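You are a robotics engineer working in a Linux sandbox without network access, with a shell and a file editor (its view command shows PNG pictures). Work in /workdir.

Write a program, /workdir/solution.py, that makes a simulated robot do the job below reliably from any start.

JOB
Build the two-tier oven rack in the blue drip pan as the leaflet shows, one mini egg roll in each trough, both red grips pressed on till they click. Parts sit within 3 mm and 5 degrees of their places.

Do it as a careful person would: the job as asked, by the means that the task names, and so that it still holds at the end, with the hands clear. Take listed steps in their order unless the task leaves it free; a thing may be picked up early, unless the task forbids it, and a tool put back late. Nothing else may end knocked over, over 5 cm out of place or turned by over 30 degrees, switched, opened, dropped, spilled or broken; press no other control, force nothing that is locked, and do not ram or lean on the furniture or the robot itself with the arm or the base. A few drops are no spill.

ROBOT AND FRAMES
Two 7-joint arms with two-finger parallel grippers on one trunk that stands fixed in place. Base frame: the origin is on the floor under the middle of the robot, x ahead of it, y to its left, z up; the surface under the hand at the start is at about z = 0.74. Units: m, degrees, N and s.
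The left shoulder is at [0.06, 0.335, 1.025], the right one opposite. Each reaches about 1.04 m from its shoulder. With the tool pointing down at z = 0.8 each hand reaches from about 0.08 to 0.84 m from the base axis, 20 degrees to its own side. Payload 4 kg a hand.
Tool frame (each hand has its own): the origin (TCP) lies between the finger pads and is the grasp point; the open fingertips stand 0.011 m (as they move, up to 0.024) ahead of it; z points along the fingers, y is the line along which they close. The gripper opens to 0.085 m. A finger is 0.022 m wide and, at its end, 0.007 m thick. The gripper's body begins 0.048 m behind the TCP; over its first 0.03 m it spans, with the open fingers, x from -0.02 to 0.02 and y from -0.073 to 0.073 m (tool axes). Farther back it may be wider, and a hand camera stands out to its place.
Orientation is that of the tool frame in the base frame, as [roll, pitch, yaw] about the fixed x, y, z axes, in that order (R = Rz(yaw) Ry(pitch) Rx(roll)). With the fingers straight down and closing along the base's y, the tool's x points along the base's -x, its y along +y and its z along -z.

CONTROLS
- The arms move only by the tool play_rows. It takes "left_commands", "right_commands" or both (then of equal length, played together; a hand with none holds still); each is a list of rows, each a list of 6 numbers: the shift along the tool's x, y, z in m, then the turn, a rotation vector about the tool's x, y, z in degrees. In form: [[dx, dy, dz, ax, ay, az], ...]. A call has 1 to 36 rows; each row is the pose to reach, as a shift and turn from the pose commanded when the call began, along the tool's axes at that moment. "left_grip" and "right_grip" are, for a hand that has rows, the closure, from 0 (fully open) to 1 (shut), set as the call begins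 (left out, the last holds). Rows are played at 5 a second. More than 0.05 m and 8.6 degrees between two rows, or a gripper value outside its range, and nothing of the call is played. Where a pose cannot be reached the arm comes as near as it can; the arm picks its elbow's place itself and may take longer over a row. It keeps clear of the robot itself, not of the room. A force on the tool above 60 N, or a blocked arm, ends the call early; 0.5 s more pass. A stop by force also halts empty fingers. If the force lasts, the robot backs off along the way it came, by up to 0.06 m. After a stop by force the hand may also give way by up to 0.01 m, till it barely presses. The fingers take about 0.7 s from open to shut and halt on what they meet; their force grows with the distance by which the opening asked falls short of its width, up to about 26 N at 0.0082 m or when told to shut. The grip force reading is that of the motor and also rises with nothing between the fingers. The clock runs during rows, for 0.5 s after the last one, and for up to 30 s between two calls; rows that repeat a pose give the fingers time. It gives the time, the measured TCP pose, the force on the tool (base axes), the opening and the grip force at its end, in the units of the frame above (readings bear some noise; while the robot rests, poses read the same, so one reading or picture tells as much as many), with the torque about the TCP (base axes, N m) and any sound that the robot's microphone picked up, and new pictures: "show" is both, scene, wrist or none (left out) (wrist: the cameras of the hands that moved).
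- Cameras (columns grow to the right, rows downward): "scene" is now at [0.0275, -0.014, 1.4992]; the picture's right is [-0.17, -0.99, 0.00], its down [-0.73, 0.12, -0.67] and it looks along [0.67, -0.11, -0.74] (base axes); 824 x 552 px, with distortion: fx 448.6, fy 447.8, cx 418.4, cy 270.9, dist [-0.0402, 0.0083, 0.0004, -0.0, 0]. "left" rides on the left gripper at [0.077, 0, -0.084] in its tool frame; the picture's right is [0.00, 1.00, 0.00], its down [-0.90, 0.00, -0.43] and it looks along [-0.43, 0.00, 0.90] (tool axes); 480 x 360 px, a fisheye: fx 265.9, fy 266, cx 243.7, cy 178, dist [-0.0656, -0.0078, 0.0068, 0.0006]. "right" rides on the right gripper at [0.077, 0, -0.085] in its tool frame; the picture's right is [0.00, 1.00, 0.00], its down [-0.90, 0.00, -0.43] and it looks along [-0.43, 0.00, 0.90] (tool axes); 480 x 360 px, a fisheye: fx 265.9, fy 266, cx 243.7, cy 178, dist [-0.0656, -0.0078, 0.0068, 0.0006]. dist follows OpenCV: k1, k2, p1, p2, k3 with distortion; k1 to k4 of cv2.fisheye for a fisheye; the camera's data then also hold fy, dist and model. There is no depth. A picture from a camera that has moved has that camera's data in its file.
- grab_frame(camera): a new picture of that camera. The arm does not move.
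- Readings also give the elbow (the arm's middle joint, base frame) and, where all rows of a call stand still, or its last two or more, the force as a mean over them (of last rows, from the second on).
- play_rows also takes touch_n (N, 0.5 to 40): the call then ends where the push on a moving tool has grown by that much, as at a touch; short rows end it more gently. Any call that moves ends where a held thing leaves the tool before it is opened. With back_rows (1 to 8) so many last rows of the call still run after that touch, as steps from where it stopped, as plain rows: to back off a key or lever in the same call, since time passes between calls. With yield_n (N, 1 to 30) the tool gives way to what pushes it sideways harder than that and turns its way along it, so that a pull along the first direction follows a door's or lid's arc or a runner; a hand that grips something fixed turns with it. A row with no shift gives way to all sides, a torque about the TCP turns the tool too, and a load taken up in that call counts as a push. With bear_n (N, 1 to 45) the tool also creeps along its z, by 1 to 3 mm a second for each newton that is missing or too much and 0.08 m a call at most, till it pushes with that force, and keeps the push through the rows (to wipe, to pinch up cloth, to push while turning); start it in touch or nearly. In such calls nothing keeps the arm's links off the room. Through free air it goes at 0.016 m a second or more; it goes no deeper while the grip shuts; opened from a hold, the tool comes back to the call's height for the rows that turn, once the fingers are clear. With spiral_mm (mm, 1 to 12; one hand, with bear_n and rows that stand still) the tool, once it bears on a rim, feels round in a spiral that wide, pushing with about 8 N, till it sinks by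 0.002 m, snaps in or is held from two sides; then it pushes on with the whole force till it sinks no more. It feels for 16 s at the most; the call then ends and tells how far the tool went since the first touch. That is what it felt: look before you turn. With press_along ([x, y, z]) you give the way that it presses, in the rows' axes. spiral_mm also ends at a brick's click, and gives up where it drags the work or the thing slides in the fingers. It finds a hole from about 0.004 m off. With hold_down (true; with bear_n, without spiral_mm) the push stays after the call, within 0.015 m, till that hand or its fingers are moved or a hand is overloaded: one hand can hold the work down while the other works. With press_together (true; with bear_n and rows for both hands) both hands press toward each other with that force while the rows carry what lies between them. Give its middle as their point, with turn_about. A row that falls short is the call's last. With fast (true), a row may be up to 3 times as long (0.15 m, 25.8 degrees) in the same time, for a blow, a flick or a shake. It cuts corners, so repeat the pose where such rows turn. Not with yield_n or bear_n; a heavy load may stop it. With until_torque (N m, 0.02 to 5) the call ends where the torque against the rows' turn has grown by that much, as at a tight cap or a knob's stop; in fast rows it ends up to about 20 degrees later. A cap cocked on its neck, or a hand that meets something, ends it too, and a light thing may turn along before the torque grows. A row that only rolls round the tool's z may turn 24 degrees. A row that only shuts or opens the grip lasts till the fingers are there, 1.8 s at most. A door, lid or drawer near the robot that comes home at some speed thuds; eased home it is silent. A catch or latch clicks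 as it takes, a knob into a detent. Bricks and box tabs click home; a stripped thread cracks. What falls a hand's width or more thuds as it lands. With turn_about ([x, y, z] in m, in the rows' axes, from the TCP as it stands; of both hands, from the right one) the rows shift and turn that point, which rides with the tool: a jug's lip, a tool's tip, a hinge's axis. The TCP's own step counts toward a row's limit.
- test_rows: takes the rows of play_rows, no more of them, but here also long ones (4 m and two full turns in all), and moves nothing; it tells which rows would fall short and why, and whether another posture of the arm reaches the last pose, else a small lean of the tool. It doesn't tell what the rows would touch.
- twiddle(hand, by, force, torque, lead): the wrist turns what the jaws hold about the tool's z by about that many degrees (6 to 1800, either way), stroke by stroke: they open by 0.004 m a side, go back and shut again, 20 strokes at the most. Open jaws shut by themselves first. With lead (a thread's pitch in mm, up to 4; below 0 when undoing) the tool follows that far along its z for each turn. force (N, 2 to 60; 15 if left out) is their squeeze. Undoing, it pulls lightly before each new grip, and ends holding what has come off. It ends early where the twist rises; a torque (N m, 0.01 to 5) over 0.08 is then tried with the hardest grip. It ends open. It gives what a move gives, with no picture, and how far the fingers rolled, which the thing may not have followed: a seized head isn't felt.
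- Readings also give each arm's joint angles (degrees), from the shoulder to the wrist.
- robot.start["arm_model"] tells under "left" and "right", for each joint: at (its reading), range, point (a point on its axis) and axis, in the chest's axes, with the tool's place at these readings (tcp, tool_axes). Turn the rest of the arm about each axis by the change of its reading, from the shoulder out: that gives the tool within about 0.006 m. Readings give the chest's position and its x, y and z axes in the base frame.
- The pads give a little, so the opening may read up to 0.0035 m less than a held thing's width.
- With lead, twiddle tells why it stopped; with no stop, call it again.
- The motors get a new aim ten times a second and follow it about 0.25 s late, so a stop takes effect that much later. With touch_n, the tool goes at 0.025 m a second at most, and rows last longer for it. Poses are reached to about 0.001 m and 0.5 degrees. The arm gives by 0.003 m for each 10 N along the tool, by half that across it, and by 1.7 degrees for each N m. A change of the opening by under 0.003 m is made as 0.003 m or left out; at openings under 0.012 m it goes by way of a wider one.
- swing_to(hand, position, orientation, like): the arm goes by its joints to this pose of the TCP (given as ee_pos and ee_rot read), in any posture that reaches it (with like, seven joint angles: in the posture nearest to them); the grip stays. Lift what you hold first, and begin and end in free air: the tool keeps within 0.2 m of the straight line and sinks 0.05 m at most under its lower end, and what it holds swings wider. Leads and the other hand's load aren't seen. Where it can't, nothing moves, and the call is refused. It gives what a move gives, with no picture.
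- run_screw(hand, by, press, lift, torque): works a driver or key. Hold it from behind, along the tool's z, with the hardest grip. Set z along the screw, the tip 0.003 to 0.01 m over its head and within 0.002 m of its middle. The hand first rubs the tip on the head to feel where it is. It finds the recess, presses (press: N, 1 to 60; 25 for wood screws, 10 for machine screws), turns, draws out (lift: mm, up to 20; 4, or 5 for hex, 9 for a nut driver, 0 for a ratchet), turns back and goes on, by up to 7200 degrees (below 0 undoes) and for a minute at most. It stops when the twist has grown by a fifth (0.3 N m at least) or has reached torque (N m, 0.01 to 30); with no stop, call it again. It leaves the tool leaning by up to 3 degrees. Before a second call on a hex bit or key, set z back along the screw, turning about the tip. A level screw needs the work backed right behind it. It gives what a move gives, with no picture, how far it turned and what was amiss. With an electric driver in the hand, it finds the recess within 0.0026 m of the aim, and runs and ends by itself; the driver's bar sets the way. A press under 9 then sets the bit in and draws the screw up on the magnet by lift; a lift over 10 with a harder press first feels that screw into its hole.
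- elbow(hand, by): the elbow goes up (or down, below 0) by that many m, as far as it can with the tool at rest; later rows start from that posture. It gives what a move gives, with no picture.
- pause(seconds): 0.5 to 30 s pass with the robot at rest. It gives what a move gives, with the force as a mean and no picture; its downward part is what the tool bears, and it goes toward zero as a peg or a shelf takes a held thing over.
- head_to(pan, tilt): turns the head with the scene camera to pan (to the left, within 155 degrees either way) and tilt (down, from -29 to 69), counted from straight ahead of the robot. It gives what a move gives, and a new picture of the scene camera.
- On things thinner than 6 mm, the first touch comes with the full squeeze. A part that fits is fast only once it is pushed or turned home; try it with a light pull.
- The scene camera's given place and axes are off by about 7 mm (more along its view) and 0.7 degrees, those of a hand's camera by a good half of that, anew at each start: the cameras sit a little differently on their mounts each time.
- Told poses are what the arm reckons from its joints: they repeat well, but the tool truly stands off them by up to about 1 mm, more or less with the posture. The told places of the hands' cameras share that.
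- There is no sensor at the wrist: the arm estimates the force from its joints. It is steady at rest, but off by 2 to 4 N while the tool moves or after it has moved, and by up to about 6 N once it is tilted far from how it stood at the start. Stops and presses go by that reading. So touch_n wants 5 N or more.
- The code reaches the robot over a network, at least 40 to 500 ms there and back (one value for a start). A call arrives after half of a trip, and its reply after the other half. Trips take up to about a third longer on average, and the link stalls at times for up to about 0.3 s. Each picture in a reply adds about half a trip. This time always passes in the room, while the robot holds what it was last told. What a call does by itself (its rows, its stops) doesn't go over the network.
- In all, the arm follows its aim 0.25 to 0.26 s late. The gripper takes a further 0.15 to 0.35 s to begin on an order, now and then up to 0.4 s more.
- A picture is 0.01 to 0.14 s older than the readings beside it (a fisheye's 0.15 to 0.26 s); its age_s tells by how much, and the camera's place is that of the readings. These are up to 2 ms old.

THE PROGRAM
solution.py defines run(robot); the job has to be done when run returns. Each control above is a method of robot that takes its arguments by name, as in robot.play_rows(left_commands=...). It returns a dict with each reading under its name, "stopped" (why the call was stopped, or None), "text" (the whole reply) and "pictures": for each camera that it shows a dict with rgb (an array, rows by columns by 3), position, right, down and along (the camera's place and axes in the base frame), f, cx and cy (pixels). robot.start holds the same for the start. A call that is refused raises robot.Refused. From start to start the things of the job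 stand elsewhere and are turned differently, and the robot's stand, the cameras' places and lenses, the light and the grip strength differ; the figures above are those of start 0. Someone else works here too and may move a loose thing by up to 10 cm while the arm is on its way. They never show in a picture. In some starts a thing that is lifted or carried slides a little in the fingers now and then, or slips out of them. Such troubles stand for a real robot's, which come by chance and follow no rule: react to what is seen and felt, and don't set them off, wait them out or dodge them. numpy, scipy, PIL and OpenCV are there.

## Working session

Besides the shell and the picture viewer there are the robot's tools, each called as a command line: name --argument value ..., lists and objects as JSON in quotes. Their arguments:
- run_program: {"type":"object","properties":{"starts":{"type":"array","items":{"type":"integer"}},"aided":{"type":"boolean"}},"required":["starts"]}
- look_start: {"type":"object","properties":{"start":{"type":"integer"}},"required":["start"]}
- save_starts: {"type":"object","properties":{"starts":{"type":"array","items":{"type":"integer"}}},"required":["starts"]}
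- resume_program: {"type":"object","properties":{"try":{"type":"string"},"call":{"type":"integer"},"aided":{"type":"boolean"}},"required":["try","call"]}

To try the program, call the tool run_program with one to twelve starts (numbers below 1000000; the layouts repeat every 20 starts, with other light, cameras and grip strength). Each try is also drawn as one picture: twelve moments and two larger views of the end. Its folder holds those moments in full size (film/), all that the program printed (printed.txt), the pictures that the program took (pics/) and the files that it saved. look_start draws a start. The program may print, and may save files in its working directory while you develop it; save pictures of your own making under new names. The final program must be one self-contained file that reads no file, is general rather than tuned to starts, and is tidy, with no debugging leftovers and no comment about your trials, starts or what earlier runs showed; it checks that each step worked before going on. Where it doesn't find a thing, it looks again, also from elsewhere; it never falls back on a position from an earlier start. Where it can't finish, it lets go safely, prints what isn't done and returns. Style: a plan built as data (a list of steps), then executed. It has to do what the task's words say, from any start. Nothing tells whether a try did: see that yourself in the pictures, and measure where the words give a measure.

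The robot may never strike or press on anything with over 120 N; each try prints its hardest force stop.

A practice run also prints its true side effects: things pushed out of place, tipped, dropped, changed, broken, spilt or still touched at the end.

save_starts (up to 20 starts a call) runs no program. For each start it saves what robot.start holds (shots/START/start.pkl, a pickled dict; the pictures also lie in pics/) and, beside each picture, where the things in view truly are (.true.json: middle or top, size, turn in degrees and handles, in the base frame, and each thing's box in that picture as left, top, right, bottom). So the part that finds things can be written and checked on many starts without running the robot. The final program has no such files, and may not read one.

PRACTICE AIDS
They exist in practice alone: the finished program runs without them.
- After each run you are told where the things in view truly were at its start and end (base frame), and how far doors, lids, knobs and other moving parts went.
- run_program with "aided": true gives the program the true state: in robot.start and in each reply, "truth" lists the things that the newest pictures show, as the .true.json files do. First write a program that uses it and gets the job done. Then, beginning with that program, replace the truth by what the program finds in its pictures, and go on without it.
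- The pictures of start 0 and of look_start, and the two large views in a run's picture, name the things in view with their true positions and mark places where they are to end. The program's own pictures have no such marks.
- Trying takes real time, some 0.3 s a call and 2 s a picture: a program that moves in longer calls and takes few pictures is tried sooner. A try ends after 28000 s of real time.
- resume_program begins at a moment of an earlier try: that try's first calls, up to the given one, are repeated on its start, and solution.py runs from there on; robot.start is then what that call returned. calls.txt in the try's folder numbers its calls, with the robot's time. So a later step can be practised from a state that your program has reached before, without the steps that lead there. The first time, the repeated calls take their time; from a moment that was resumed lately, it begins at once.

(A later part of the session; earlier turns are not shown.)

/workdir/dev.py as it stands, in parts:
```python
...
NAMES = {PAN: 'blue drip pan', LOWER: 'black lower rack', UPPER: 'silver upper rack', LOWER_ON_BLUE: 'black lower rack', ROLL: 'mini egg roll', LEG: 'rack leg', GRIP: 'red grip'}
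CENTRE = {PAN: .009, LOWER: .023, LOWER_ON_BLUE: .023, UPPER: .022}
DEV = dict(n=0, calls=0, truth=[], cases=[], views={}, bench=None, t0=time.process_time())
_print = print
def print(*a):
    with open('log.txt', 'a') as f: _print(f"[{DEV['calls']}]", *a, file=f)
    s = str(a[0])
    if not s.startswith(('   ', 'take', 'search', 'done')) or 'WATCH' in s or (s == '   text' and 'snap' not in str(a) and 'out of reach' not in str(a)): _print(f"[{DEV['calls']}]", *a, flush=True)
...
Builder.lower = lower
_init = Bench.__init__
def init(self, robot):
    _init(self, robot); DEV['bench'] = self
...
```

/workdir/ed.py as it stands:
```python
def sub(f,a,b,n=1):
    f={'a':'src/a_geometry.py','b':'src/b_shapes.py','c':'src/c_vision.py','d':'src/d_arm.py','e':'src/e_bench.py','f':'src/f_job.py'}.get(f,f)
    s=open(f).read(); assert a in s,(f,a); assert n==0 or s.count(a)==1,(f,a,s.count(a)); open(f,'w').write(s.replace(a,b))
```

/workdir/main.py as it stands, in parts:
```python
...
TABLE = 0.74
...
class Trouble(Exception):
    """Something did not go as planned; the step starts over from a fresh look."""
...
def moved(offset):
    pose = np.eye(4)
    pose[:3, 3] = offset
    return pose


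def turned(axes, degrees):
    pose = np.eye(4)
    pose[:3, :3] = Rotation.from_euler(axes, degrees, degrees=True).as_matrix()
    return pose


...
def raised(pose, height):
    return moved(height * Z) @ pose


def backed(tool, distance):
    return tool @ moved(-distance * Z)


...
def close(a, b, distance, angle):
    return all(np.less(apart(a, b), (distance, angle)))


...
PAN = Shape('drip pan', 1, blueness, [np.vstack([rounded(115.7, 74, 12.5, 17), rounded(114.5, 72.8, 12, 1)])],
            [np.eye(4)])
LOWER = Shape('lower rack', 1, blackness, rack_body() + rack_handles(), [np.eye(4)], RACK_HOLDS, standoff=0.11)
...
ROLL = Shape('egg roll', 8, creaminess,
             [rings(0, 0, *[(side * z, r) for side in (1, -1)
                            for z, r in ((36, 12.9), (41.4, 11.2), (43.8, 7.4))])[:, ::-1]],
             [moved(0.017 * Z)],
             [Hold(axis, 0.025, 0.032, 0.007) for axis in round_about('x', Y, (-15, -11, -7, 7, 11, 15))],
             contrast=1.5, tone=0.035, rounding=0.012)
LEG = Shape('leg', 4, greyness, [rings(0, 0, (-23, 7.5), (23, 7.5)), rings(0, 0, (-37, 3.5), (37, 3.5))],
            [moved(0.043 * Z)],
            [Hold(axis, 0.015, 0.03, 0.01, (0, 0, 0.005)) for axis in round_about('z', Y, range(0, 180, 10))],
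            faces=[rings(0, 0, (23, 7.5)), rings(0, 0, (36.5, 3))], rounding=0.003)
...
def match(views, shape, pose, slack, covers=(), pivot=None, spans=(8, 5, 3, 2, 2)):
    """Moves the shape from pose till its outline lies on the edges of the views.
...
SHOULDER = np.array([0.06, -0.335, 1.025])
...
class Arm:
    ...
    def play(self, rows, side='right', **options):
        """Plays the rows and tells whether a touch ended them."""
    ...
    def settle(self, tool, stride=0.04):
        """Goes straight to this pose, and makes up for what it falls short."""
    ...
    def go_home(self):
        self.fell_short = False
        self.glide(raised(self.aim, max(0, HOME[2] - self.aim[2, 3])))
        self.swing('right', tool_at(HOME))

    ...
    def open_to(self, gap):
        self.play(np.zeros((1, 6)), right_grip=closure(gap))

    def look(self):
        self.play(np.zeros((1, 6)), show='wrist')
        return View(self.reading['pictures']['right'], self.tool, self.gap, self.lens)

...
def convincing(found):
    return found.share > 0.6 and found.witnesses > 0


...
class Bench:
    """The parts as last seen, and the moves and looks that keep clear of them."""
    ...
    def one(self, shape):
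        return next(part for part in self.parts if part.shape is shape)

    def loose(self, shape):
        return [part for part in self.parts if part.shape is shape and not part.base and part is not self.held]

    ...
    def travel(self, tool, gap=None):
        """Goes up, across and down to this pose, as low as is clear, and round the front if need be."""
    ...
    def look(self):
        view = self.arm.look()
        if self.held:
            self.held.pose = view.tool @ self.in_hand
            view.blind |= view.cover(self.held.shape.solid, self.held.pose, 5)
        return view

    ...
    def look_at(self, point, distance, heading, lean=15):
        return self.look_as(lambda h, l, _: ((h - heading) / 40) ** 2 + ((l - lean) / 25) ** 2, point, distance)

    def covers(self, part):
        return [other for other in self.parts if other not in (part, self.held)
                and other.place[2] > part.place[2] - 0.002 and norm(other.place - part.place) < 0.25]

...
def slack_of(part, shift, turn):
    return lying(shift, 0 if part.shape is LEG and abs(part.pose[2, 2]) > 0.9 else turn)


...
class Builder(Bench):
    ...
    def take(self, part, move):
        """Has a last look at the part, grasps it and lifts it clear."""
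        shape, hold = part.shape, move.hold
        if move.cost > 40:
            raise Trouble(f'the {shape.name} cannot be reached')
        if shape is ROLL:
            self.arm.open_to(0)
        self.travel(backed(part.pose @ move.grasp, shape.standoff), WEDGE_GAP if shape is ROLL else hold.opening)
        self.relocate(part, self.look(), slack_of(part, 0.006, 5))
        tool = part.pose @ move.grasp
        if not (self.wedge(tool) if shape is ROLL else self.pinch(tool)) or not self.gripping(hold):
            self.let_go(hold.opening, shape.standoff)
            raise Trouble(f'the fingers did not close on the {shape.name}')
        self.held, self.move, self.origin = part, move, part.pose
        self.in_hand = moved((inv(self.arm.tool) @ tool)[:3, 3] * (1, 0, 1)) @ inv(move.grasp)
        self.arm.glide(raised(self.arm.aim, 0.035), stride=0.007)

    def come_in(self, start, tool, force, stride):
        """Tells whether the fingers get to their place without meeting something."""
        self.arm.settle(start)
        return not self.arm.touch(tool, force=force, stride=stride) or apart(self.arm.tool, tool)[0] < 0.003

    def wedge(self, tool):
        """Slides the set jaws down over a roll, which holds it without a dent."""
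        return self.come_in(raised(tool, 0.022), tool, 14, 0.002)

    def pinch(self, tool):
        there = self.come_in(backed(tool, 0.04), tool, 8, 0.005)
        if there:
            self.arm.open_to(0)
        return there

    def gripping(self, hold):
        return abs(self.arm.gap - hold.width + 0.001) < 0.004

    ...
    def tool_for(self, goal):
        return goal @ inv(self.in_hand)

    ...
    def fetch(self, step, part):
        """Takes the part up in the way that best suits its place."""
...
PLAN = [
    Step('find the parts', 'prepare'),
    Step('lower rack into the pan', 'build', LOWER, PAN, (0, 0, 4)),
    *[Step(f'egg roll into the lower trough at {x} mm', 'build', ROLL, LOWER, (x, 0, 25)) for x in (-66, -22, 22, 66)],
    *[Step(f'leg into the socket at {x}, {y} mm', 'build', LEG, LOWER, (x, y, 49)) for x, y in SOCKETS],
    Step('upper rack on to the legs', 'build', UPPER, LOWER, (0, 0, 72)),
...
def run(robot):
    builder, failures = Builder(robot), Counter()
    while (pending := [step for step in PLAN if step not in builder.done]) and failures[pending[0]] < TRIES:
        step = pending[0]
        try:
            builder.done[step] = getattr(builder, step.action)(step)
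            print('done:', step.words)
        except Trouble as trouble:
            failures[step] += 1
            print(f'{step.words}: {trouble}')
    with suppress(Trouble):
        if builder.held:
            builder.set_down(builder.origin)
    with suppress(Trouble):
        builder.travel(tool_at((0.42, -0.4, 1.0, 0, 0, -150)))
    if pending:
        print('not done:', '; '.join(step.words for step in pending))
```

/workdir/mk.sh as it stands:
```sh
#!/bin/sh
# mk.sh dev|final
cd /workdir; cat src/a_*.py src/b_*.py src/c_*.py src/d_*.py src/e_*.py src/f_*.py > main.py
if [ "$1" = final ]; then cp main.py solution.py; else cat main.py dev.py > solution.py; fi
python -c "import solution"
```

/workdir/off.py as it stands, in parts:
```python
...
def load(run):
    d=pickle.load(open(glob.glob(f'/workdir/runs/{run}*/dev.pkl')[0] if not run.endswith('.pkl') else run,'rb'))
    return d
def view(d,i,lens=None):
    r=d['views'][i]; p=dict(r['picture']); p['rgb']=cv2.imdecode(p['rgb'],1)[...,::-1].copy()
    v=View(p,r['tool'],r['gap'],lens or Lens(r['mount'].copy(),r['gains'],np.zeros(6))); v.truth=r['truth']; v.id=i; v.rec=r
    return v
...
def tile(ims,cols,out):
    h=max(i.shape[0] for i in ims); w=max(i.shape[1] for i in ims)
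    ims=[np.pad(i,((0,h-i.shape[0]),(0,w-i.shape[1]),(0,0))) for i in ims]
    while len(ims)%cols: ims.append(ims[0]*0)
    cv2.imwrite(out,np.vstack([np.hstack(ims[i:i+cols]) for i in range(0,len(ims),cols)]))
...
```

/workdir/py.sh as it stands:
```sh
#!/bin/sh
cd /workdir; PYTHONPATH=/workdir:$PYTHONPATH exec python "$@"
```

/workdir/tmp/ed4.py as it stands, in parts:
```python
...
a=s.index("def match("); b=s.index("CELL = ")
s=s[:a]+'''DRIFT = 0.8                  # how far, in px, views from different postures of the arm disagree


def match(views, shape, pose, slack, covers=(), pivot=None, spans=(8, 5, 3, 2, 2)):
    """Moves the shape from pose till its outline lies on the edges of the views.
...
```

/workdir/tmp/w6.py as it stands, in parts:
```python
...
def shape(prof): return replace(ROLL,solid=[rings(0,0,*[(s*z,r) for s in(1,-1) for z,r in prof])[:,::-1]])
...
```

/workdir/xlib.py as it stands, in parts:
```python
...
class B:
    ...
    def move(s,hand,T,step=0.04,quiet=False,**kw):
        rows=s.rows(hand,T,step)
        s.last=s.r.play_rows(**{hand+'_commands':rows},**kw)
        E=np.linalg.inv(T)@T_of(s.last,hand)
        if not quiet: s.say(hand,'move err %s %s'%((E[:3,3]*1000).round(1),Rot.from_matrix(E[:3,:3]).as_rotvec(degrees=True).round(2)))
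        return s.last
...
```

```bash
cd /workdir; cat > tmp/w11.py <<'E'
from off import *
from collections import defaultdict
R=[c for p in sys.argv[1:] for f in glob.glob(f'runs/{p}*/rec.pkl') for c in pickle.load(open(f,'rb'))]
G=defaultdict(list)
for c in R: G[(c['d'],c['s'],c['o'])].append(c)
for k,L in sorted(G.items()):
    print(k,'peak',' '.join('%4.1f'%c['F'][:,0].max() for c in L),'| mean',np.mean([c['F'][:,0] for c in L if len(c['F'])==9] or [np.zeros(9)],axis=0).round(1),'sq',' '.join('%.1f'%c['F'][-1,2] for c in L))
E
./py.sh tmp/w11.py 031; cat > tmp/l1.py <<'E'
from off import *
d=load('031*start9')
for n,o,k,r in d['log'][:6]: print(n, r['right_joint angles'], r['right_ee_pos'], r['clock'])
E
./py.sh tmp/l1.py; head -5 runs/031_start9/calls.txt | cut -c1-200
```

```text
('plane', 0, 0) peak  2.8  1.2  3.5  2.3 | mean [-0.2 -0.4 -0.2  1.4  2.   0.3  0.5  0.2  0.1] sq 0.9 0.6 0.9 1.3
('plane', 0, 1) peak  0.9  1.5  2.9  2.9 | mean [-0.1  0.4  0.8  1.   1.4  0.4  1.   1.3  0.7] sq 1.1 1.7 1.0 0.5
('plane', 7, -1) peak  3.5  3.3  3.2  1.5 | mean [-0.1 -0.2  0.1  1.   1.6  2.9  1.   1.4  0.8] sq 1.2 1.0 0.9 1.3
('plane', 7, 0) peak  0.6  2.0  3.0  2.8 | mean [-0.3 -0.7 -0.4  0.2  1.1  1.6  1.8  1.3  1.1] sq 1.2 0.6 1.3 1.1
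('plane', 7, 1) peak  2.5  2.1  1.4 -0.3 | mean [-0.1 -1.  -1.3 -0.4  0.7  1.   0.4  0.   0.5] sq 1.8 1.2 1.5 0.8
('plane', 11.25, -1) peak  3.1  1.8  1.9  4.3 | mean [0.9 0.1 0.2 1.  1.8 2.6 2.6 2.  1.6] sq 1.5 1.0 0.4 1.2
('plane', 11.25, 0) peak  2.0  2.2  1.5  2.0 | mean [ 0.2 -0.5 -0.4 -1.   0.4  1.6  1.3  1.1  0.8] sq 1.0 1.1 1.5 0.7
('plane', 11.25, 1) peak  2.7  2.4  3.0  3.8 | mean [0.1 0.8 0.8 1.  1.6 2.3 2.8 2.1 1.8] sq 0.8 1.0 1.0 1.4
('plane', 15, -1) peak  2.2  0.8  3.4  2.6 | mean [-0.1 -0.  -0.1  0.1  1.2  0.8  1.3  1.3  1.9] sq 1.7 0.8 1.7 1.3
('plane', 15, 0) peak  1.5  4.3  1.1  4.6 | mean [ 0.3 -0.1  0.3  0.4  0.7  1.6  2.7  2.8  1.9] sq 0.4 0.7 1.0 1.7
('plane', 15, 1) peak  3.4  0.8  3.6  1.5 | mean [-0.3 -0.3 -0.5 -0.8 -0.3  0.8  1.8  1.2  1.2] sq 1.1 0.7 1.3 0.7
('vert', 7, -1) peak  2.4  2.7  2.8  3.2 | mean [ 0.  -0.5 -0.6 -0.1  1.1  2.2  1.8  1.   1.2] sq 1.2 0.9 1.3 0.7
('vert', 7, 0) peak  1.7  2.4  4.3  3.9 | mean [0.4 0.4 0.6 1.7 2.6 2.7 2.  1.5 1.5] sq 0.5 0.5 1.0 1.5
('vert', 7, 1) peak  3.6  2.9  0.9  2.0 | mean [ 0.  -0.9 -0.   0.3  1.7  2.3  0.5 -1.1  0.6] sq 1.0 1.3 0.7 1.1
('vert', 11.25, -1) peak  3.6  2.5  3.2  2.1 | mean [0.3 0.6 0.4 0.1 1.1 2.2 2.8 0.8 0.5] sq 1.2 0.5 1.1 0.8
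('vert', 11.25, 0) peak  1.7  1.9  1.1  3.7 | mean [-0.1 -0.2 -0.8  0.   1.1  1.9  2.   1.1  0.6] sq 1.3 1.5 1.0 0.5
('vert', 11.25, 1) peak  2.5  3.0  4.5  3.5 | mean [1.2 0.2 0.1 0.6 1.4 2.6 3.2 1.6 1.1] sq 0.8 0.5 0.8 0.3
('vert', 15, -1) peak  2.2  2.4  1.6  3.4 | mean [0.1 0.2 0.2 0.3 0.5 1.4 1.6 2.1 1.5] sq 1.2 0.6 2.2 1.2
('vert', 15, 0) peak  3.3  2.3  2.4  1.6 | mean [0.1 0.3 0.4 0.2 0.7 1.5 2.3 1.8 1.4] sq 1.3 2.0 0.2 1.2
('vert', 15, 1) peak  3.7  2.0  5.6  4.3 | mean [-0.   1.   0.2  1.1  2.3  1.9  2.3  3.   2. ] sq 1.5 1.1 1.7 1.2
1 [120.0, -35.9, 83.0, 95.5, 35.6, 89.5, 141.0] [0.4318, -0.3312, 1.0616] 4.1
2 [120.1, -35.8, 83.0, 95.5, 35.6, 89.5, 141.0] [0.4317, -0.331, 1.0617] 5.4
3 [26.0, 42.9, -37.0, 59.9, 18.8, 75.6, 33.2] [0.4807, 0.1097, 1.0011] 16.8
4 [26.0, 43.0, -36.9, 60.2, 18.8, 75.3, 33.2] [0.4805, 0.1095, 0.9987] 18.1
5 [26.0, 42.9, -36.9, 60.2, 18.8, 75.3, 33.2] [0.4805, 0.1095, 0.9989] 19.3
6 [-4.3, 29.4, -43.8, 86.2, 12.4, 66.3, 50.9] [0.4802, -0.0911, 0.9979] 22.7
1 4.1 s play_rows
2 5.4 s play_rows
3 12.6 s swing_to
4 16.8 s play_rows
5 18.1 s play_rows
```

```bash
cd /workdir; sed -n 93,99p runs/030_start7/calls.txt; cat > exp_w2.py <<'E'

def _run(robot):
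    r = robot.start; T = moved(r['right_ee_pos']) @ turned('xyz', r['right_ee_rot']); down = T[:3, :3].T @ -Z
    print(r['right_ee_pos'], r['right_ft_force'])
    for k in range(11):
        r = robot.play_rows(right_commands=[[*(down * .002), 0, 0, 0]])
        print(r['right_ee_pos'], r['right_ft_force'], r['right_ft_torque'], r['right_finger_gap'], r['right_gripper_force'])
    r = robot.play_rows(right_commands=[[0] * 6], show='wrist')
    print([t for t in r['truth'] if 'roll' in t['name'] and abs(t['centre'][1] - .149) < .02 and t['centre'][0] > .55])
E
cat main.py dev.py exp_w2.py > solution.py
```

```text
93 233.7 s play_rows
94 234.6 s play_rows
95 236.0 s play_rows
96 238.9 s play_rows
97 240.3 s play_rows
98 241.7 s play_rows
99 243.5 s play_rows
```

resume_program --try "030_start7" --call 95 --aided true

```text
start 7: the program crashed; ended at 248 s after 12 calls; force stops 0; side effects: mini roll6 broken; mini roll6 is still touched; picture: runs/032_start7/film.png
truly, at the start (base frame, m): blue drip pan middle [0.601, -0.116, 0.749], turned -91.0 degrees; black lower rack middle [0.454, -0.416, 0.763], turned 100.0 degrees; silver upper rack middle [0.646, -0.366, 0.762], turned -96.0 degrees; rack leg middle [0.417, -0.069, 0.783], turned -75.0 degrees; rack leg middle [0.427, -0.108, 0.783], turned -75.0 degrees; rack leg middle [0.438, -0.146, 0.783], turned -75.0 degrees; rack leg middle [0.449, -0.185, 0.783], turned -75.0 degrees; mini egg roll middle [0.497, 0.267, 0.757], turned -7.0 degrees; mini egg roll middle [0.491, 0.215, 0.757], turned -7.0 degrees; mini egg roll middle [0.485, 0.163, 0.757], turned -7.0 degrees; mini egg roll middle [0.479, 0.112, 0.757], turned -7.0 degrees; mini egg roll middle [0.617, 0.253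, 0.757], turned -7.0 degrees; mini egg roll middle [0.611, 0.201, 0.757], turned -7.0 degrees; mini egg roll middle [0.604, 0.149, 0.757], turned -7.0 degrees; mini egg roll middle [0.598, 0.098, 0.757], turned -7.0 degrees; red grip middle [0.428, 0.005, 0.748], turned -159.0 degrees
truly, at the end (base frame, m): blue drip pan middle [0.601, -0.116, 0.749], turned -91.0 degrees; black lower rack middle [0.602, -0.116, 0.767], turned 90.0 degrees; silver upper rack middle [0.646, -0.366, 0.762], turned -96.0 degrees; rack leg middle [0.417, -0.069, 0.783], turned -75.0 degrees; rack leg middle [0.427, -0.108, 0.783], turned -75.0 degrees; rack leg middle [0.438, -0.146, 0.783], turned -75.0 degrees; rack leg middle [0.449, -0.185, 0.783], turned -75.0 degrees; mini egg roll middle [0.603, -0.138, 0.769], turned 0.0 degrees; mini egg roll middle [0.491, 0.215, 0.757], turned -7.0 degrees; mini egg roll middle [0.485, 0.163, 0.757], turned -7.0 degrees; mini egg roll middle [0.479, 0.112, 0.757], turned -7.0 degrees; mini egg roll middle [0.604, -0.05, 0.769], turned 0.0 degrees; mini egg roll middle [0.603, -0.094, 0.769], turned 0.0 degrees; mini egg roll middle [0.606, 0.135, 0.752], turned -3.0 degrees; mini egg roll middle [0.598, 0.098, 0.757], turned -7.0 degrees; red grip middle [0.428, 0.005, 0.748], turned -159.0 degrees
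[0] [0.5988, 0.1519, 0.7967] [0.2, -0.2, 1.7]
[0] [0.5991, 0.1516, 0.7957] [-0.4, 0.9, 3.6] [-0.08, 0.15, -0.05] 0.025 0.3
[0] [0.5991, 0.1517, 0.7942] [-0.4, 1.0, 4.7] [-0.1, 0.15, -0.04] 0.025 0.0
[0] [0.5991, 0.1518, 0.7929] [0.3, -0.8, 4.6] [0.05, 0.19, -0.02] 0.0253 0.4
[0] [0.599, 0.1516, 0.7916] [0.5, 0.1, 6.4] [-0.05, 0.26, 0.0] 0.0253 0.7
[0] [0.5993, 0.1519, 0.7911] [0.2, 1.0, 7.5] [-0.24, 0.24, -0.04] 0.0253 0.9
[0] [0.5993, 0.152, 0.7903] [-1.1, 0.4, 9.6] [-0.16, 0.13, -0.01] 0.0253 1.4
[0] [0.5991, 0.1523, 0.7899] [-1.5, 0.2, 10.7] [-0.2, 0.15, -0.03] 0.0253 1.2
[0] [0.5992, 0.1523, 0.7886] [-1.9, -0.1, 12.4] [-0.23, 0.17, -0.02] 0.0256 1.3
[0] [0.5992, 0.1526, 0.7878] [-2.1, -0.4, 13.0] [-0.24, 0.17, -0.02] 0.0256 1.9
[0] [0.5996, 0.1527, 0.7866] [-2.7, -0.9, 14.8] [-0.3, 0.19, -0.03] 0.0256 2.2
[0] [0.5993, 0.1528, 0.7857] [-2.3, -0.1, 15.8] [-0.31, 0.19, -0.02] 0.0256 2.0
[0] [{'name': 'mini egg roll', 'centre': [0.606, 0.135, 0.752], 'size': [0.088, 0.026, 0.026], 'yaw': -3.0, 'tilt': 44, 'foot_top_z': [0.733, 0.771]}]
Traceback (most recent call last):
  File "solution.py", line 1355, in run
    pickle.dump({k: DEV[k] for k in ('cases', 'views', 'log')}, open('dev.pkl', 'wb'))
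                    ~~~^^^
KeyError: 'log'
```

```bash
cd /workdir; cat > solution.py <<'E'
import numpy as np, cv2
def run(robot):
    for k in range(2):
        r = robot.play_rows(right_commands=[[0] * 6], show='wrist')
        print(r['clock'], r['right_ee_pos'], [t for t in r['truth'] if 'roll' in t['name'] and abs(t['centre'][1] - .149) < .02 and t['centre'][0] > .55])
E
```

```text
(no output)
```

resume_program --try "030_start7" --call 95 --aided true

```text
start 7: the program ran to its end; ended at 238 s after 2 calls; force stops 0; side effects: none; picture: runs/033_start7/film.png
truly, at the start (base frame, m): blue drip pan middle [0.601, -0.116, 0.749], turned -91.0 degrees; black lower rack middle [0.454, -0.416, 0.763], turned 100.0 degrees; silver upper rack middle [0.646, -0.366, 0.762], turned -96.0 degrees; rack leg middle [0.417, -0.069, 0.783], turned -75.0 degrees; rack leg middle [0.427, -0.108, 0.783], turned -75.0 degrees; rack leg middle [0.438, -0.146, 0.783], turned -75.0 degrees; rack leg middle [0.449, -0.185, 0.783], turned -75.0 degrees; mini egg roll middle [0.497, 0.267, 0.757], turned -7.0 degrees; mini egg roll middle [0.491, 0.215, 0.757], turned -7.0 degrees; mini egg roll middle [0.485, 0.163, 0.757], turned -7.0 degrees; mini egg roll middle [0.479, 0.112, 0.757], turned -7.0 degrees; mini egg roll middle [0.617, 0.253, 0.757], turned -7.0 degrees; mini egg roll middle [0.611, 0.201, 0.757], turned -7.0 degrees; mini egg roll middle [0.604, 0.149, 0.757], turned -7.0 degrees; mini egg roll middle [0.598, 0.098, 0.757], turned -7.0 degrees; red grip middle [0.428, 0.005, 0.748], turned -159.0 degrees
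truly, at the end (base frame, m): blue drip pan middle [0.601, -0.116, 0.749], turned -91.0 degrees; black lower rack middle [0.602, -0.116, 0.767], turned 90.0 degrees; silver upper rack middle [0.646, -0.366, 0.762], turned -96.0 degrees; rack leg middle [0.417, -0.069, 0.783], turned -75.0 degrees; rack leg middle [0.427, -0.108, 0.783], turned -75.0 degrees; rack leg middle [0.438, -0.146, 0.783], turned -75.0 degrees; rack leg middle [0.449, -0.185, 0.783], turned -75.0 degrees; mini egg roll middle [0.603, -0.138, 0.769], turned 0.0 degrees; mini egg roll middle [0.491, 0.215, 0.757], turned -7.0 degrees; mini egg roll middle [0.485, 0.163, 0.757], turned -7.0 degrees; mini egg roll middle [0.479, 0.112, 0.757], turned -7.0 degrees; mini egg roll middle [0.604, -0.05, 0.769], turned 0.0 degrees; mini egg roll middle [0.603, -0.094, 0.769], turned 0.0 degrees; mini egg roll middle [0.606, 0.135, 0.757], turned -3.0 degrees; mini egg roll middle [0.598, 0.098, 0.757], turned -7.0 degrees; red grip middle [0.428, 0.005, 0.748], turned -159.0 degrees
236.9 [0.5989, 0.1519, 0.7968] [{'name': 'mini egg roll', 'centre': [0.606, 0.135, 0.757], 'size': [0.088, 0.026, 0.026], 'yaw': -3.0, 'tilt': 45, 'foot_top_z': [0.739, 0.776]}]
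238.1 [0.5989, 0.1519, 0.7967] [{'name': 'mini egg roll', 'centre': [0.606, 0.135, 0.757], 'size': [0.088, 0.026, 0.026], 'yaw': -3.0, 'tilt': 45, 'foot_top_z': [0.739, 0.776]}]
```

```bash
cd /workdir; cat > tmp/e3.py <<'E'
from ed import sub
sub('f', """        tool = part.pose @ move.grasp
        if not (self.wedge(tool) if shape is ROLL else self.pinch(tool)) or not self.gripping(hold):
""", """        tool = part.pose @ move.grasp
        self.arm.settle(raised(tool, 0.024) if shape is ROLL else backed(tool, 0.035))
        if not self.unmoved(part):
            raise Trouble(f'the {shape.name} has moved')
        if not (self.wedge(tool) if shape is ROLL else self.pinch(tool)) or not self.gripping(hold):
""")
sub('f', """    def come_in(self, start, tool, force, stride):
        \"\"\"Tells whether the fingers get to their place without meeting something.\"\"\"
        self.arm.settle(start)
""", """    def unmoved(self, part):
        found = match([self.look()], part.looks, part.pose, slack_of(part, 0.002, 2), self.covers(part))
        return convincing(found) and close(found.pose, part.pose, 0.003, 4)

    def come_in(self, tool, force, stride):
        \"\"\"Tells whether the fingers get to their place without meeting something.\"\"\"
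""")
sub('f', "self.come_in(raised(tool, 0.022), tool, 14, 0.002)", "self.come_in(tool, 14, 0.002)")
sub('f', "self.come_in(backed(tool, 0.04), tool, 8, 0.005)", "self.come_in(tool, 8, 0.005)")
sub('f', """            print(f'{step.words}: {trouble}')
""", """            print(f'{step.words}: {trouble}')
            if builder.arm.fell_short:
                with suppress(Trouble):
                    builder.arm.go_home()
""")
sub('dev.py', """_init = Bench.__init__
""", """_unmoved = Builder.unmoved
def unmoved(self, part):
    r = _unmoved(self, part); print('   unmoved', r); return r
Builder.unmoved = unmoved
_swing = Arm.swing
def swing(self, *a):
    DEV['calls'] += 1; _swing(self, *a); print('   swung', self.reading['right_joint angles'])
Arm.swing = swing
_init = Bench.__init__
""")
sub('dev.py', "DEV = dict(n=0,", "DEV = dict(log=[], n=0,")
E
./py.sh tmp/e3.py && ./mk.sh dev
cat > exp_drop.py <<'E'

# drop parts from carrying height on to the free table, and take pictures of how they lie
def _run(robot):
    b = Builder(robot); arm = b.arm
    for step in PLAN[:2]: b.done[step] = getattr(b, step.action)(step)
    spot = np.r_[b.vacated[LOWER], TABLE]
    for k, (step, h) in enumerate([(PLAN[6], .03), (PLAN[7], .06), (PLAN[8], .1), (PLAN[9], .06), (PLAN[2], .05), (PLAN[3], .08), (PLAN[4], .11), (PLAN[5], .15)]):
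        part = max(b.loose(step.shape), key=lambda p: norm(p.place - SHOULDER)); b.fetch(step, part)
        at = spot + [(-.03, -.08, 0), (.03, 0, 0), (-.03, .06, 0), 0, (.02, -.1, 0), (-.04, 0, 0), (.03, .08, 0), 0][k]
        if k in (3, 7): at = b.one(PAN).place + [.02, .04 * (k - 5) / 2, 0]
        pose = part.pose.copy(); pose[:3, 3] = at + [0, 0, h + (.037 if step.shape is LEG else .013)]
        b.travel(b.tool_for(pose)); b.held = None; arm.open_to(.04); b.parts.remove(part); arm.play(np.zeros((10, 6)))
        for hd, l in ((-60, 10), (-150, 30), (-240, 15))[:3 if step.shape is LEG else 1]: v = b.look_at(at, .22, hd, l)
        print('dropped', k, step.shape.name, at, [(t['centre'], t['yaw'], t['tilt']) for t in v.truth if t['name'] == NAMES[step.shape] and norm(t['centre'] - at) < .15])
E
cat main.py dev.py exp_drop.py > solution.py
```

```text
(no output)
```

run_program --starts '[1,14]' --aided true

```text
start 1: the program crashed; ended at 156 s after 61 calls; force stops 0; side effects: none; picture: runs/034_start1/film.png
truly, at the start (base frame, m): blue drip pan middle [0.633, -0.178, 0.749], turned -99.0 degrees; black lower rack middle [0.463, -0.472, 0.763], turned -85.0 degrees; silver upper rack middle [0.702, -0.498, 0.762], turned -1.0 degrees; rack leg middle [0.482, -0.081, 0.783], turned -86.0 degrees; rack leg middle [0.485, -0.121, 0.783], turned -86.0 degrees; rack leg middle [0.487, -0.161, 0.783], turned -86.0 degrees; rack leg middle [0.49, -0.201, 0.783], turned -86.0 degrees; mini egg roll middle [0.446, 0.166, 0.757], turned -1.0 degrees; mini egg roll middle [0.445, 0.114, 0.757], turned -1.0 degrees; mini egg roll middle [0.445, 0.062, 0.757], turned -1.0 degrees; mini egg roll middle [0.444, 0.01, 0.757], turned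 -1.0 degrees; mini egg roll middle [0.566, 0.164, 0.757], turned -1.0 degrees; mini egg roll middle [0.565, 0.112, 0.757], turned -1.0 degrees; mini egg roll middle [0.565, 0.06, 0.757], turned -1.0 degrees; mini egg roll middle [0.564, 0.008, 0.757], turned -1.0 degrees; red grip middle [0.409, -0.196, 0.748], turned 124.0 degrees
truly, at the end (base frame, m): blue drip pan middle [0.633, -0.178, 0.749], turned -99.0 degrees; black lower rack middle [0.634, -0.179, 0.767], turned -99.0 degrees; silver upper rack middle [0.702, -0.498, 0.762], turned -1.0 degrees; rack leg middle [0.482, -0.081, 0.783], turned -86.0 degrees; rack leg middle [0.485, -0.121, 0.783], turned -86.0 degrees; rack leg middle [0.487, -0.161, 0.783], turned -86.0 degrees; rack leg middle [0.49, -0.201, 0.783], turned -86.0 degrees; mini egg roll middle [0.446, 0.166, 0.757], turned -1.0 degrees; mini egg roll middle [0.445, 0.114, 0.757], turned -1.0 degrees; mini egg roll middle [0.445, 0.062, 0.757], turned -1.0 degrees; mini egg roll middle [0.444, 0.01, 0.757], turned -1.0 degrees; mini egg roll middle [0.566, 0.164, 0.757], turned -1.0 degrees; mini egg roll middle [0.565, 0.112, 0.757], turned -1.0 degrees; mini egg roll middle [0.565, 0.06, 0.757], turned -1.0 degrees; mini egg roll middle [0.564, 0.008, 0.757], turned -1.0 degrees; red grip middle [0.409, -0.196, 0.748], turned 124.0 degrees
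[61] cpu 21 views 23
Traceback (most recent call last):
  File "solution.py", line 1370, in run
    try: _run(robot)
         ~~~~^^^^^^^
  File "solution.py", line 1378, in _run
    for step in PLAN[:2]: b.done[step] = getattr(b, step.action)(step)
                                         ~~~~~~~~~~~~~~~~~~~~~~~^^^^^^
  File "solution.py", line 1232, in build
    raise Trouble(f'the {shape.name} sits {norm(off) / MM:.1f} mm off its place, or askew')
<run_path>.Trouble: the lower rack sits 1.8 mm off its place, or askew

start 14: the program ran to its end; ended at 448 s after 169 calls; force stops 0; side effects: none; picture: runs/034_start14/film.png
truly, at the start (base frame, m): blue drip pan middle [0.588, -0.141, 0.749], turned -90.0 degrees; black lower rack middle [0.408, -0.418, 0.763], turned 94.0 degrees; silver upper rack middle [0.598, -0.424, 0.762], turned -85.0 degrees; rack leg middle [0.449, -0.145, 0.783], turned -100.0 degrees; rack leg middle [0.442, -0.184, 0.783], turned -100.0 degrees; rack leg middle [0.436, -0.223, 0.783], turned -100.0 degrees; rack leg middle [0.429, -0.263, 0.783], turned -100.0 degrees; mini egg roll middle [0.468, 0.252, 0.757], turned -1.0 degrees; mini egg roll middle [0.466, 0.2, 0.757], turned -1.0 degrees; mini egg roll middle [0.465, 0.148, 0.757], turned -1.0 degrees; mini egg roll middle [0.464, 0.096, 0.757], turned -1.0 degrees; mini egg roll middle [0.588, 0.249, 0.757], turned -1.0 degrees; mini egg roll middle [0.586, 0.197, 0.757], turned -1.0 degrees; mini egg roll middle [0.585, 0.145, 0.757], turned -1.0 degrees; mini egg roll middle [0.584, 0.093, 0.757], turned -1.0 degrees; red grip middle [0.349, -0.065, 0.748], turned 83.0 degrees
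truly, at the end (base frame, m): blue drip pan middle [0.588, -0.141, 0.749], turned -90.0 degrees; black lower rack middle [0.589, -0.14, 0.767], turned 90.0 degrees; silver upper rack middle [0.598, -0.424, 0.762], turned -85.0 degrees; rack leg middle [0.378, -0.499, 0.777], turned -93.0 degrees; rack leg middle [0.425, -0.446, 0.748], turned -20.0 degrees; rack leg middle [0.378, -0.359, 0.777], turned -89.0 degrees; rack leg middle [0.589, -0.17, 0.755], turned -88.0 degrees; mini egg roll middle [0.46, -0.324, 0.753], turned 7.0 degrees; mini egg roll middle [0.466, 0.2, 0.757], turned -1.0 degrees; mini egg roll middle [0.465, 0.148, 0.757], turned -1.0 degrees; mini egg roll middle [0.464, 0.096, 0.757], turned -1.0 degrees; mini egg roll middle [0.431, -0.498, 0.753], turned 3.0 degrees; mini egg roll middle [0.357, -0.431, 0.753], turned -11.0 degrees; mini egg roll middle [0.597, -0.144, 0.767], turned -57.0 degrees; mini egg roll middle [0.584, 0.093, 0.757], turned -1.0 degrees; red grip middle [0.349, -0.065, 0.748], turned 83.0 degrees
[68]    WATCH rack leg [0.378, -0.499, 0.777] -94.0 0
[72] dropped 0 leg [ 0.38 -0.5   0.74] [([0.378, -0.499, 0.777], -94.0, 0)]
[84]    WATCH rack leg [0.437, -0.419, 0.777] -89.0 0
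[88] dropped 1 leg [ 0.44 -0.42  0.74] [([0.378, -0.499, 0.777], -94.0, 0), ([0.437, -0.419, 0.777], -89.0, 0)]
[97]    text ['heard: thud']
[100]    WATCH rack leg [0.378, -0.359, 0.777] -89.0 0
[104] dropped 2 leg [ 0.38 -0.36  0.74] [([0.378, -0.499, 0.777], -94.0, 0), ([0.437, -0.419, 0.777], -89.0, 0), ([0.378, -0.359, 0.777], -89.0, 0), ([0.429, -0.263, 0.783], -100.0, 0)]
[117]    WATCH rack leg [0.589, -0.17, 0.755] -87.0 81
[121] dropped 3 leg [ 0.61 -0.18  0.74] [([0.589, -0.17, 0.755], -87.0, 81)]
[133]    WATCH rack leg [0.425, -0.446, 0.748] -20.0 90
[133]    WATCH mini egg roll [0.431, -0.498, 0.753] 3.0 113
[133] dropped 4 egg roll [ 0.43 -0.52  0.74] [([0.431, -0.498, 0.753], 3.0, 113)]
[145]    WATCH mini egg roll [0.357, -0.431, 0.753] -11.0 67
[145] dropped 5 egg roll [ 0.37 -0.42  0.74] [([0.431, -0.498, 0.753], 3.0, 113), ([0.357, -0.431, 0.753], -11.0, 67)]
[154]    text ['heard: thud']
[157]    WATCH mini egg roll [0.46, -0.324, 0.753] 7.0 45
[157] dropped 6 egg roll [ 0.44 -0.34  0.74] [([0.46, -0.324, 0.753], 7.0, 45), ([0.357, -0.431, 0.753], -11.0, 67)]
[166]    text ['heard: thud']
[169]    WATCH mini egg roll [0.597, -0.144, 0.767] -57.0 153
[169] dropped 7 egg roll [ 0.61 -0.1   0.74] [([0.597, -0.144, 0.767], -57.0, 153)]
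[169] cpu 31 views 55
```

```bash
cd /workdir; cat > tmp/p1.py <<'E'
from off import *
d=load('034_start14'); print(list(d['views']))
ims=[]
for i in (68,70,117,119,121,133,145,169,157):
    v=view(d,i); ims.append(v.picture['rgb'][...,::-1])
tile(ims,3,'tmp/a.png')
E
./py.sh tmp/p1.py; grep -n "unmoved" -B1 runs/034_start14/log.txt | grep fit | cut -c1-120;  grep -n "unmoved" runs/034_start14/log.txt | tr '\n' ' '; tail -12 runs/034_start1/log.txt | cut -c1-150
```

```text
[5, 7, 9, 12, 14, 16, 18, 20, 22, 24, 26, 28, 30, 32, 34, 36, 38, 40, 42, 44, 46, 51, 56, 58, 60, 68, 70, 72, 74, 76, 84, 86, 88, 90, 92, 100, 102, 104, 107, 109, 117, 119, 121, 124, 126, 133, 136, 138, 145, 148, 150, 157, 160, 162, 169]
12-[46]    fit lower rack  0.98/1 moved 0.1 0.0 (0.2 -0.9 0.0|0.1 t0)
23-[60]    fit leg  0.91/1 moved 0.1 0.0 (1.1 0.2 0.0|0.0 t0)
30-[76]    fit leg  0.91/1 moved 0.5 0.0 (1.2 -0.2 0.0|0.0 t0)
37-[92]    fit leg  0.95/1 moved 0.8 0.0 (0.6 -0.5 0.0|0.0 t0)
45-[109]    fit leg  0.75/1 moved 0.1 0.0 (-0.0 0.3 0.0|0.0 t0)
52-[126]    fit egg roll  0.91/1 moved 0.4 0.3 (-0.4 -0.2 0.0|-0.6 t0)
60-[138]    fit egg roll  0.86/1 moved 0.6 0.1 (0.4 -0.3 0.0|-0.0 t0)
67-[150]    fit egg roll  0.88/1 moved 0.3 0.4 (-0.4 -0.5 0.0|-0.6 t0)
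75-[162]    fit egg roll  0.87/1 moved 0.2 0.4 (0.0 -0.7 0.0|0.4 t0)
13:[46]    unmoved True 24:[60]    unmoved True 31:[76]    unmoved True 38:[92]    unmoved True 46:[109]    unmoved True 53:[126]    unmoved True 61:[138]    unmoved True 68:[150]    unmoved True 76:[162]    unmoved True [47] take lower rack cost 0.0 [  0.46  -0.47   0.77  -0.    -0.   -85.12] -> [  0.63  -0.18   0.77  -0.     0.   -98.7 ]
[49]    fit lower rack  0.96/1 moved 0.1 0.0 (-0.3 0.4 0.0|-0.1 t0)
[51]    fit lower rack  0.92/1 moved 0.1 0.0 (-0.3 0.5 0.0|-0.1 t0)
[51]    unmoved True
[54]    took gap 54.1 F 41.2 [-57.9, 55.6, -64.6, 107.6, 59.8, 59.4, 61.3]
[56]    load lower rack (-0.6 1.2 0.1|0.2 t0) gap 54.1 F 41.7
[56]    fit lower rack held 0.76/1 moved 0.2 0.3 (-0.8 1.3 0.1|0.5 t0)
[56]    fit drip pan  1.00/1 moved 0.3 0.0 (-0.7 1.1 0.0|0.3 t0)
[58]    lowered short 0.0 [-0.2, 0.1, 0.3] [-8.7, 66.5, -54.0, 71.3, 53.5, 67.5, 33.3]
[61]    fit drip pan  1.00/1 moved 0.3 0.0 (-0.8 1.3 0.0|0.3 t0)
[61]    fit lower rack  0.95/1 moved 1.6 0.4 (-0.5 1.1 0.0|-0.1 t0)
[61] cpu 21 views 23
```

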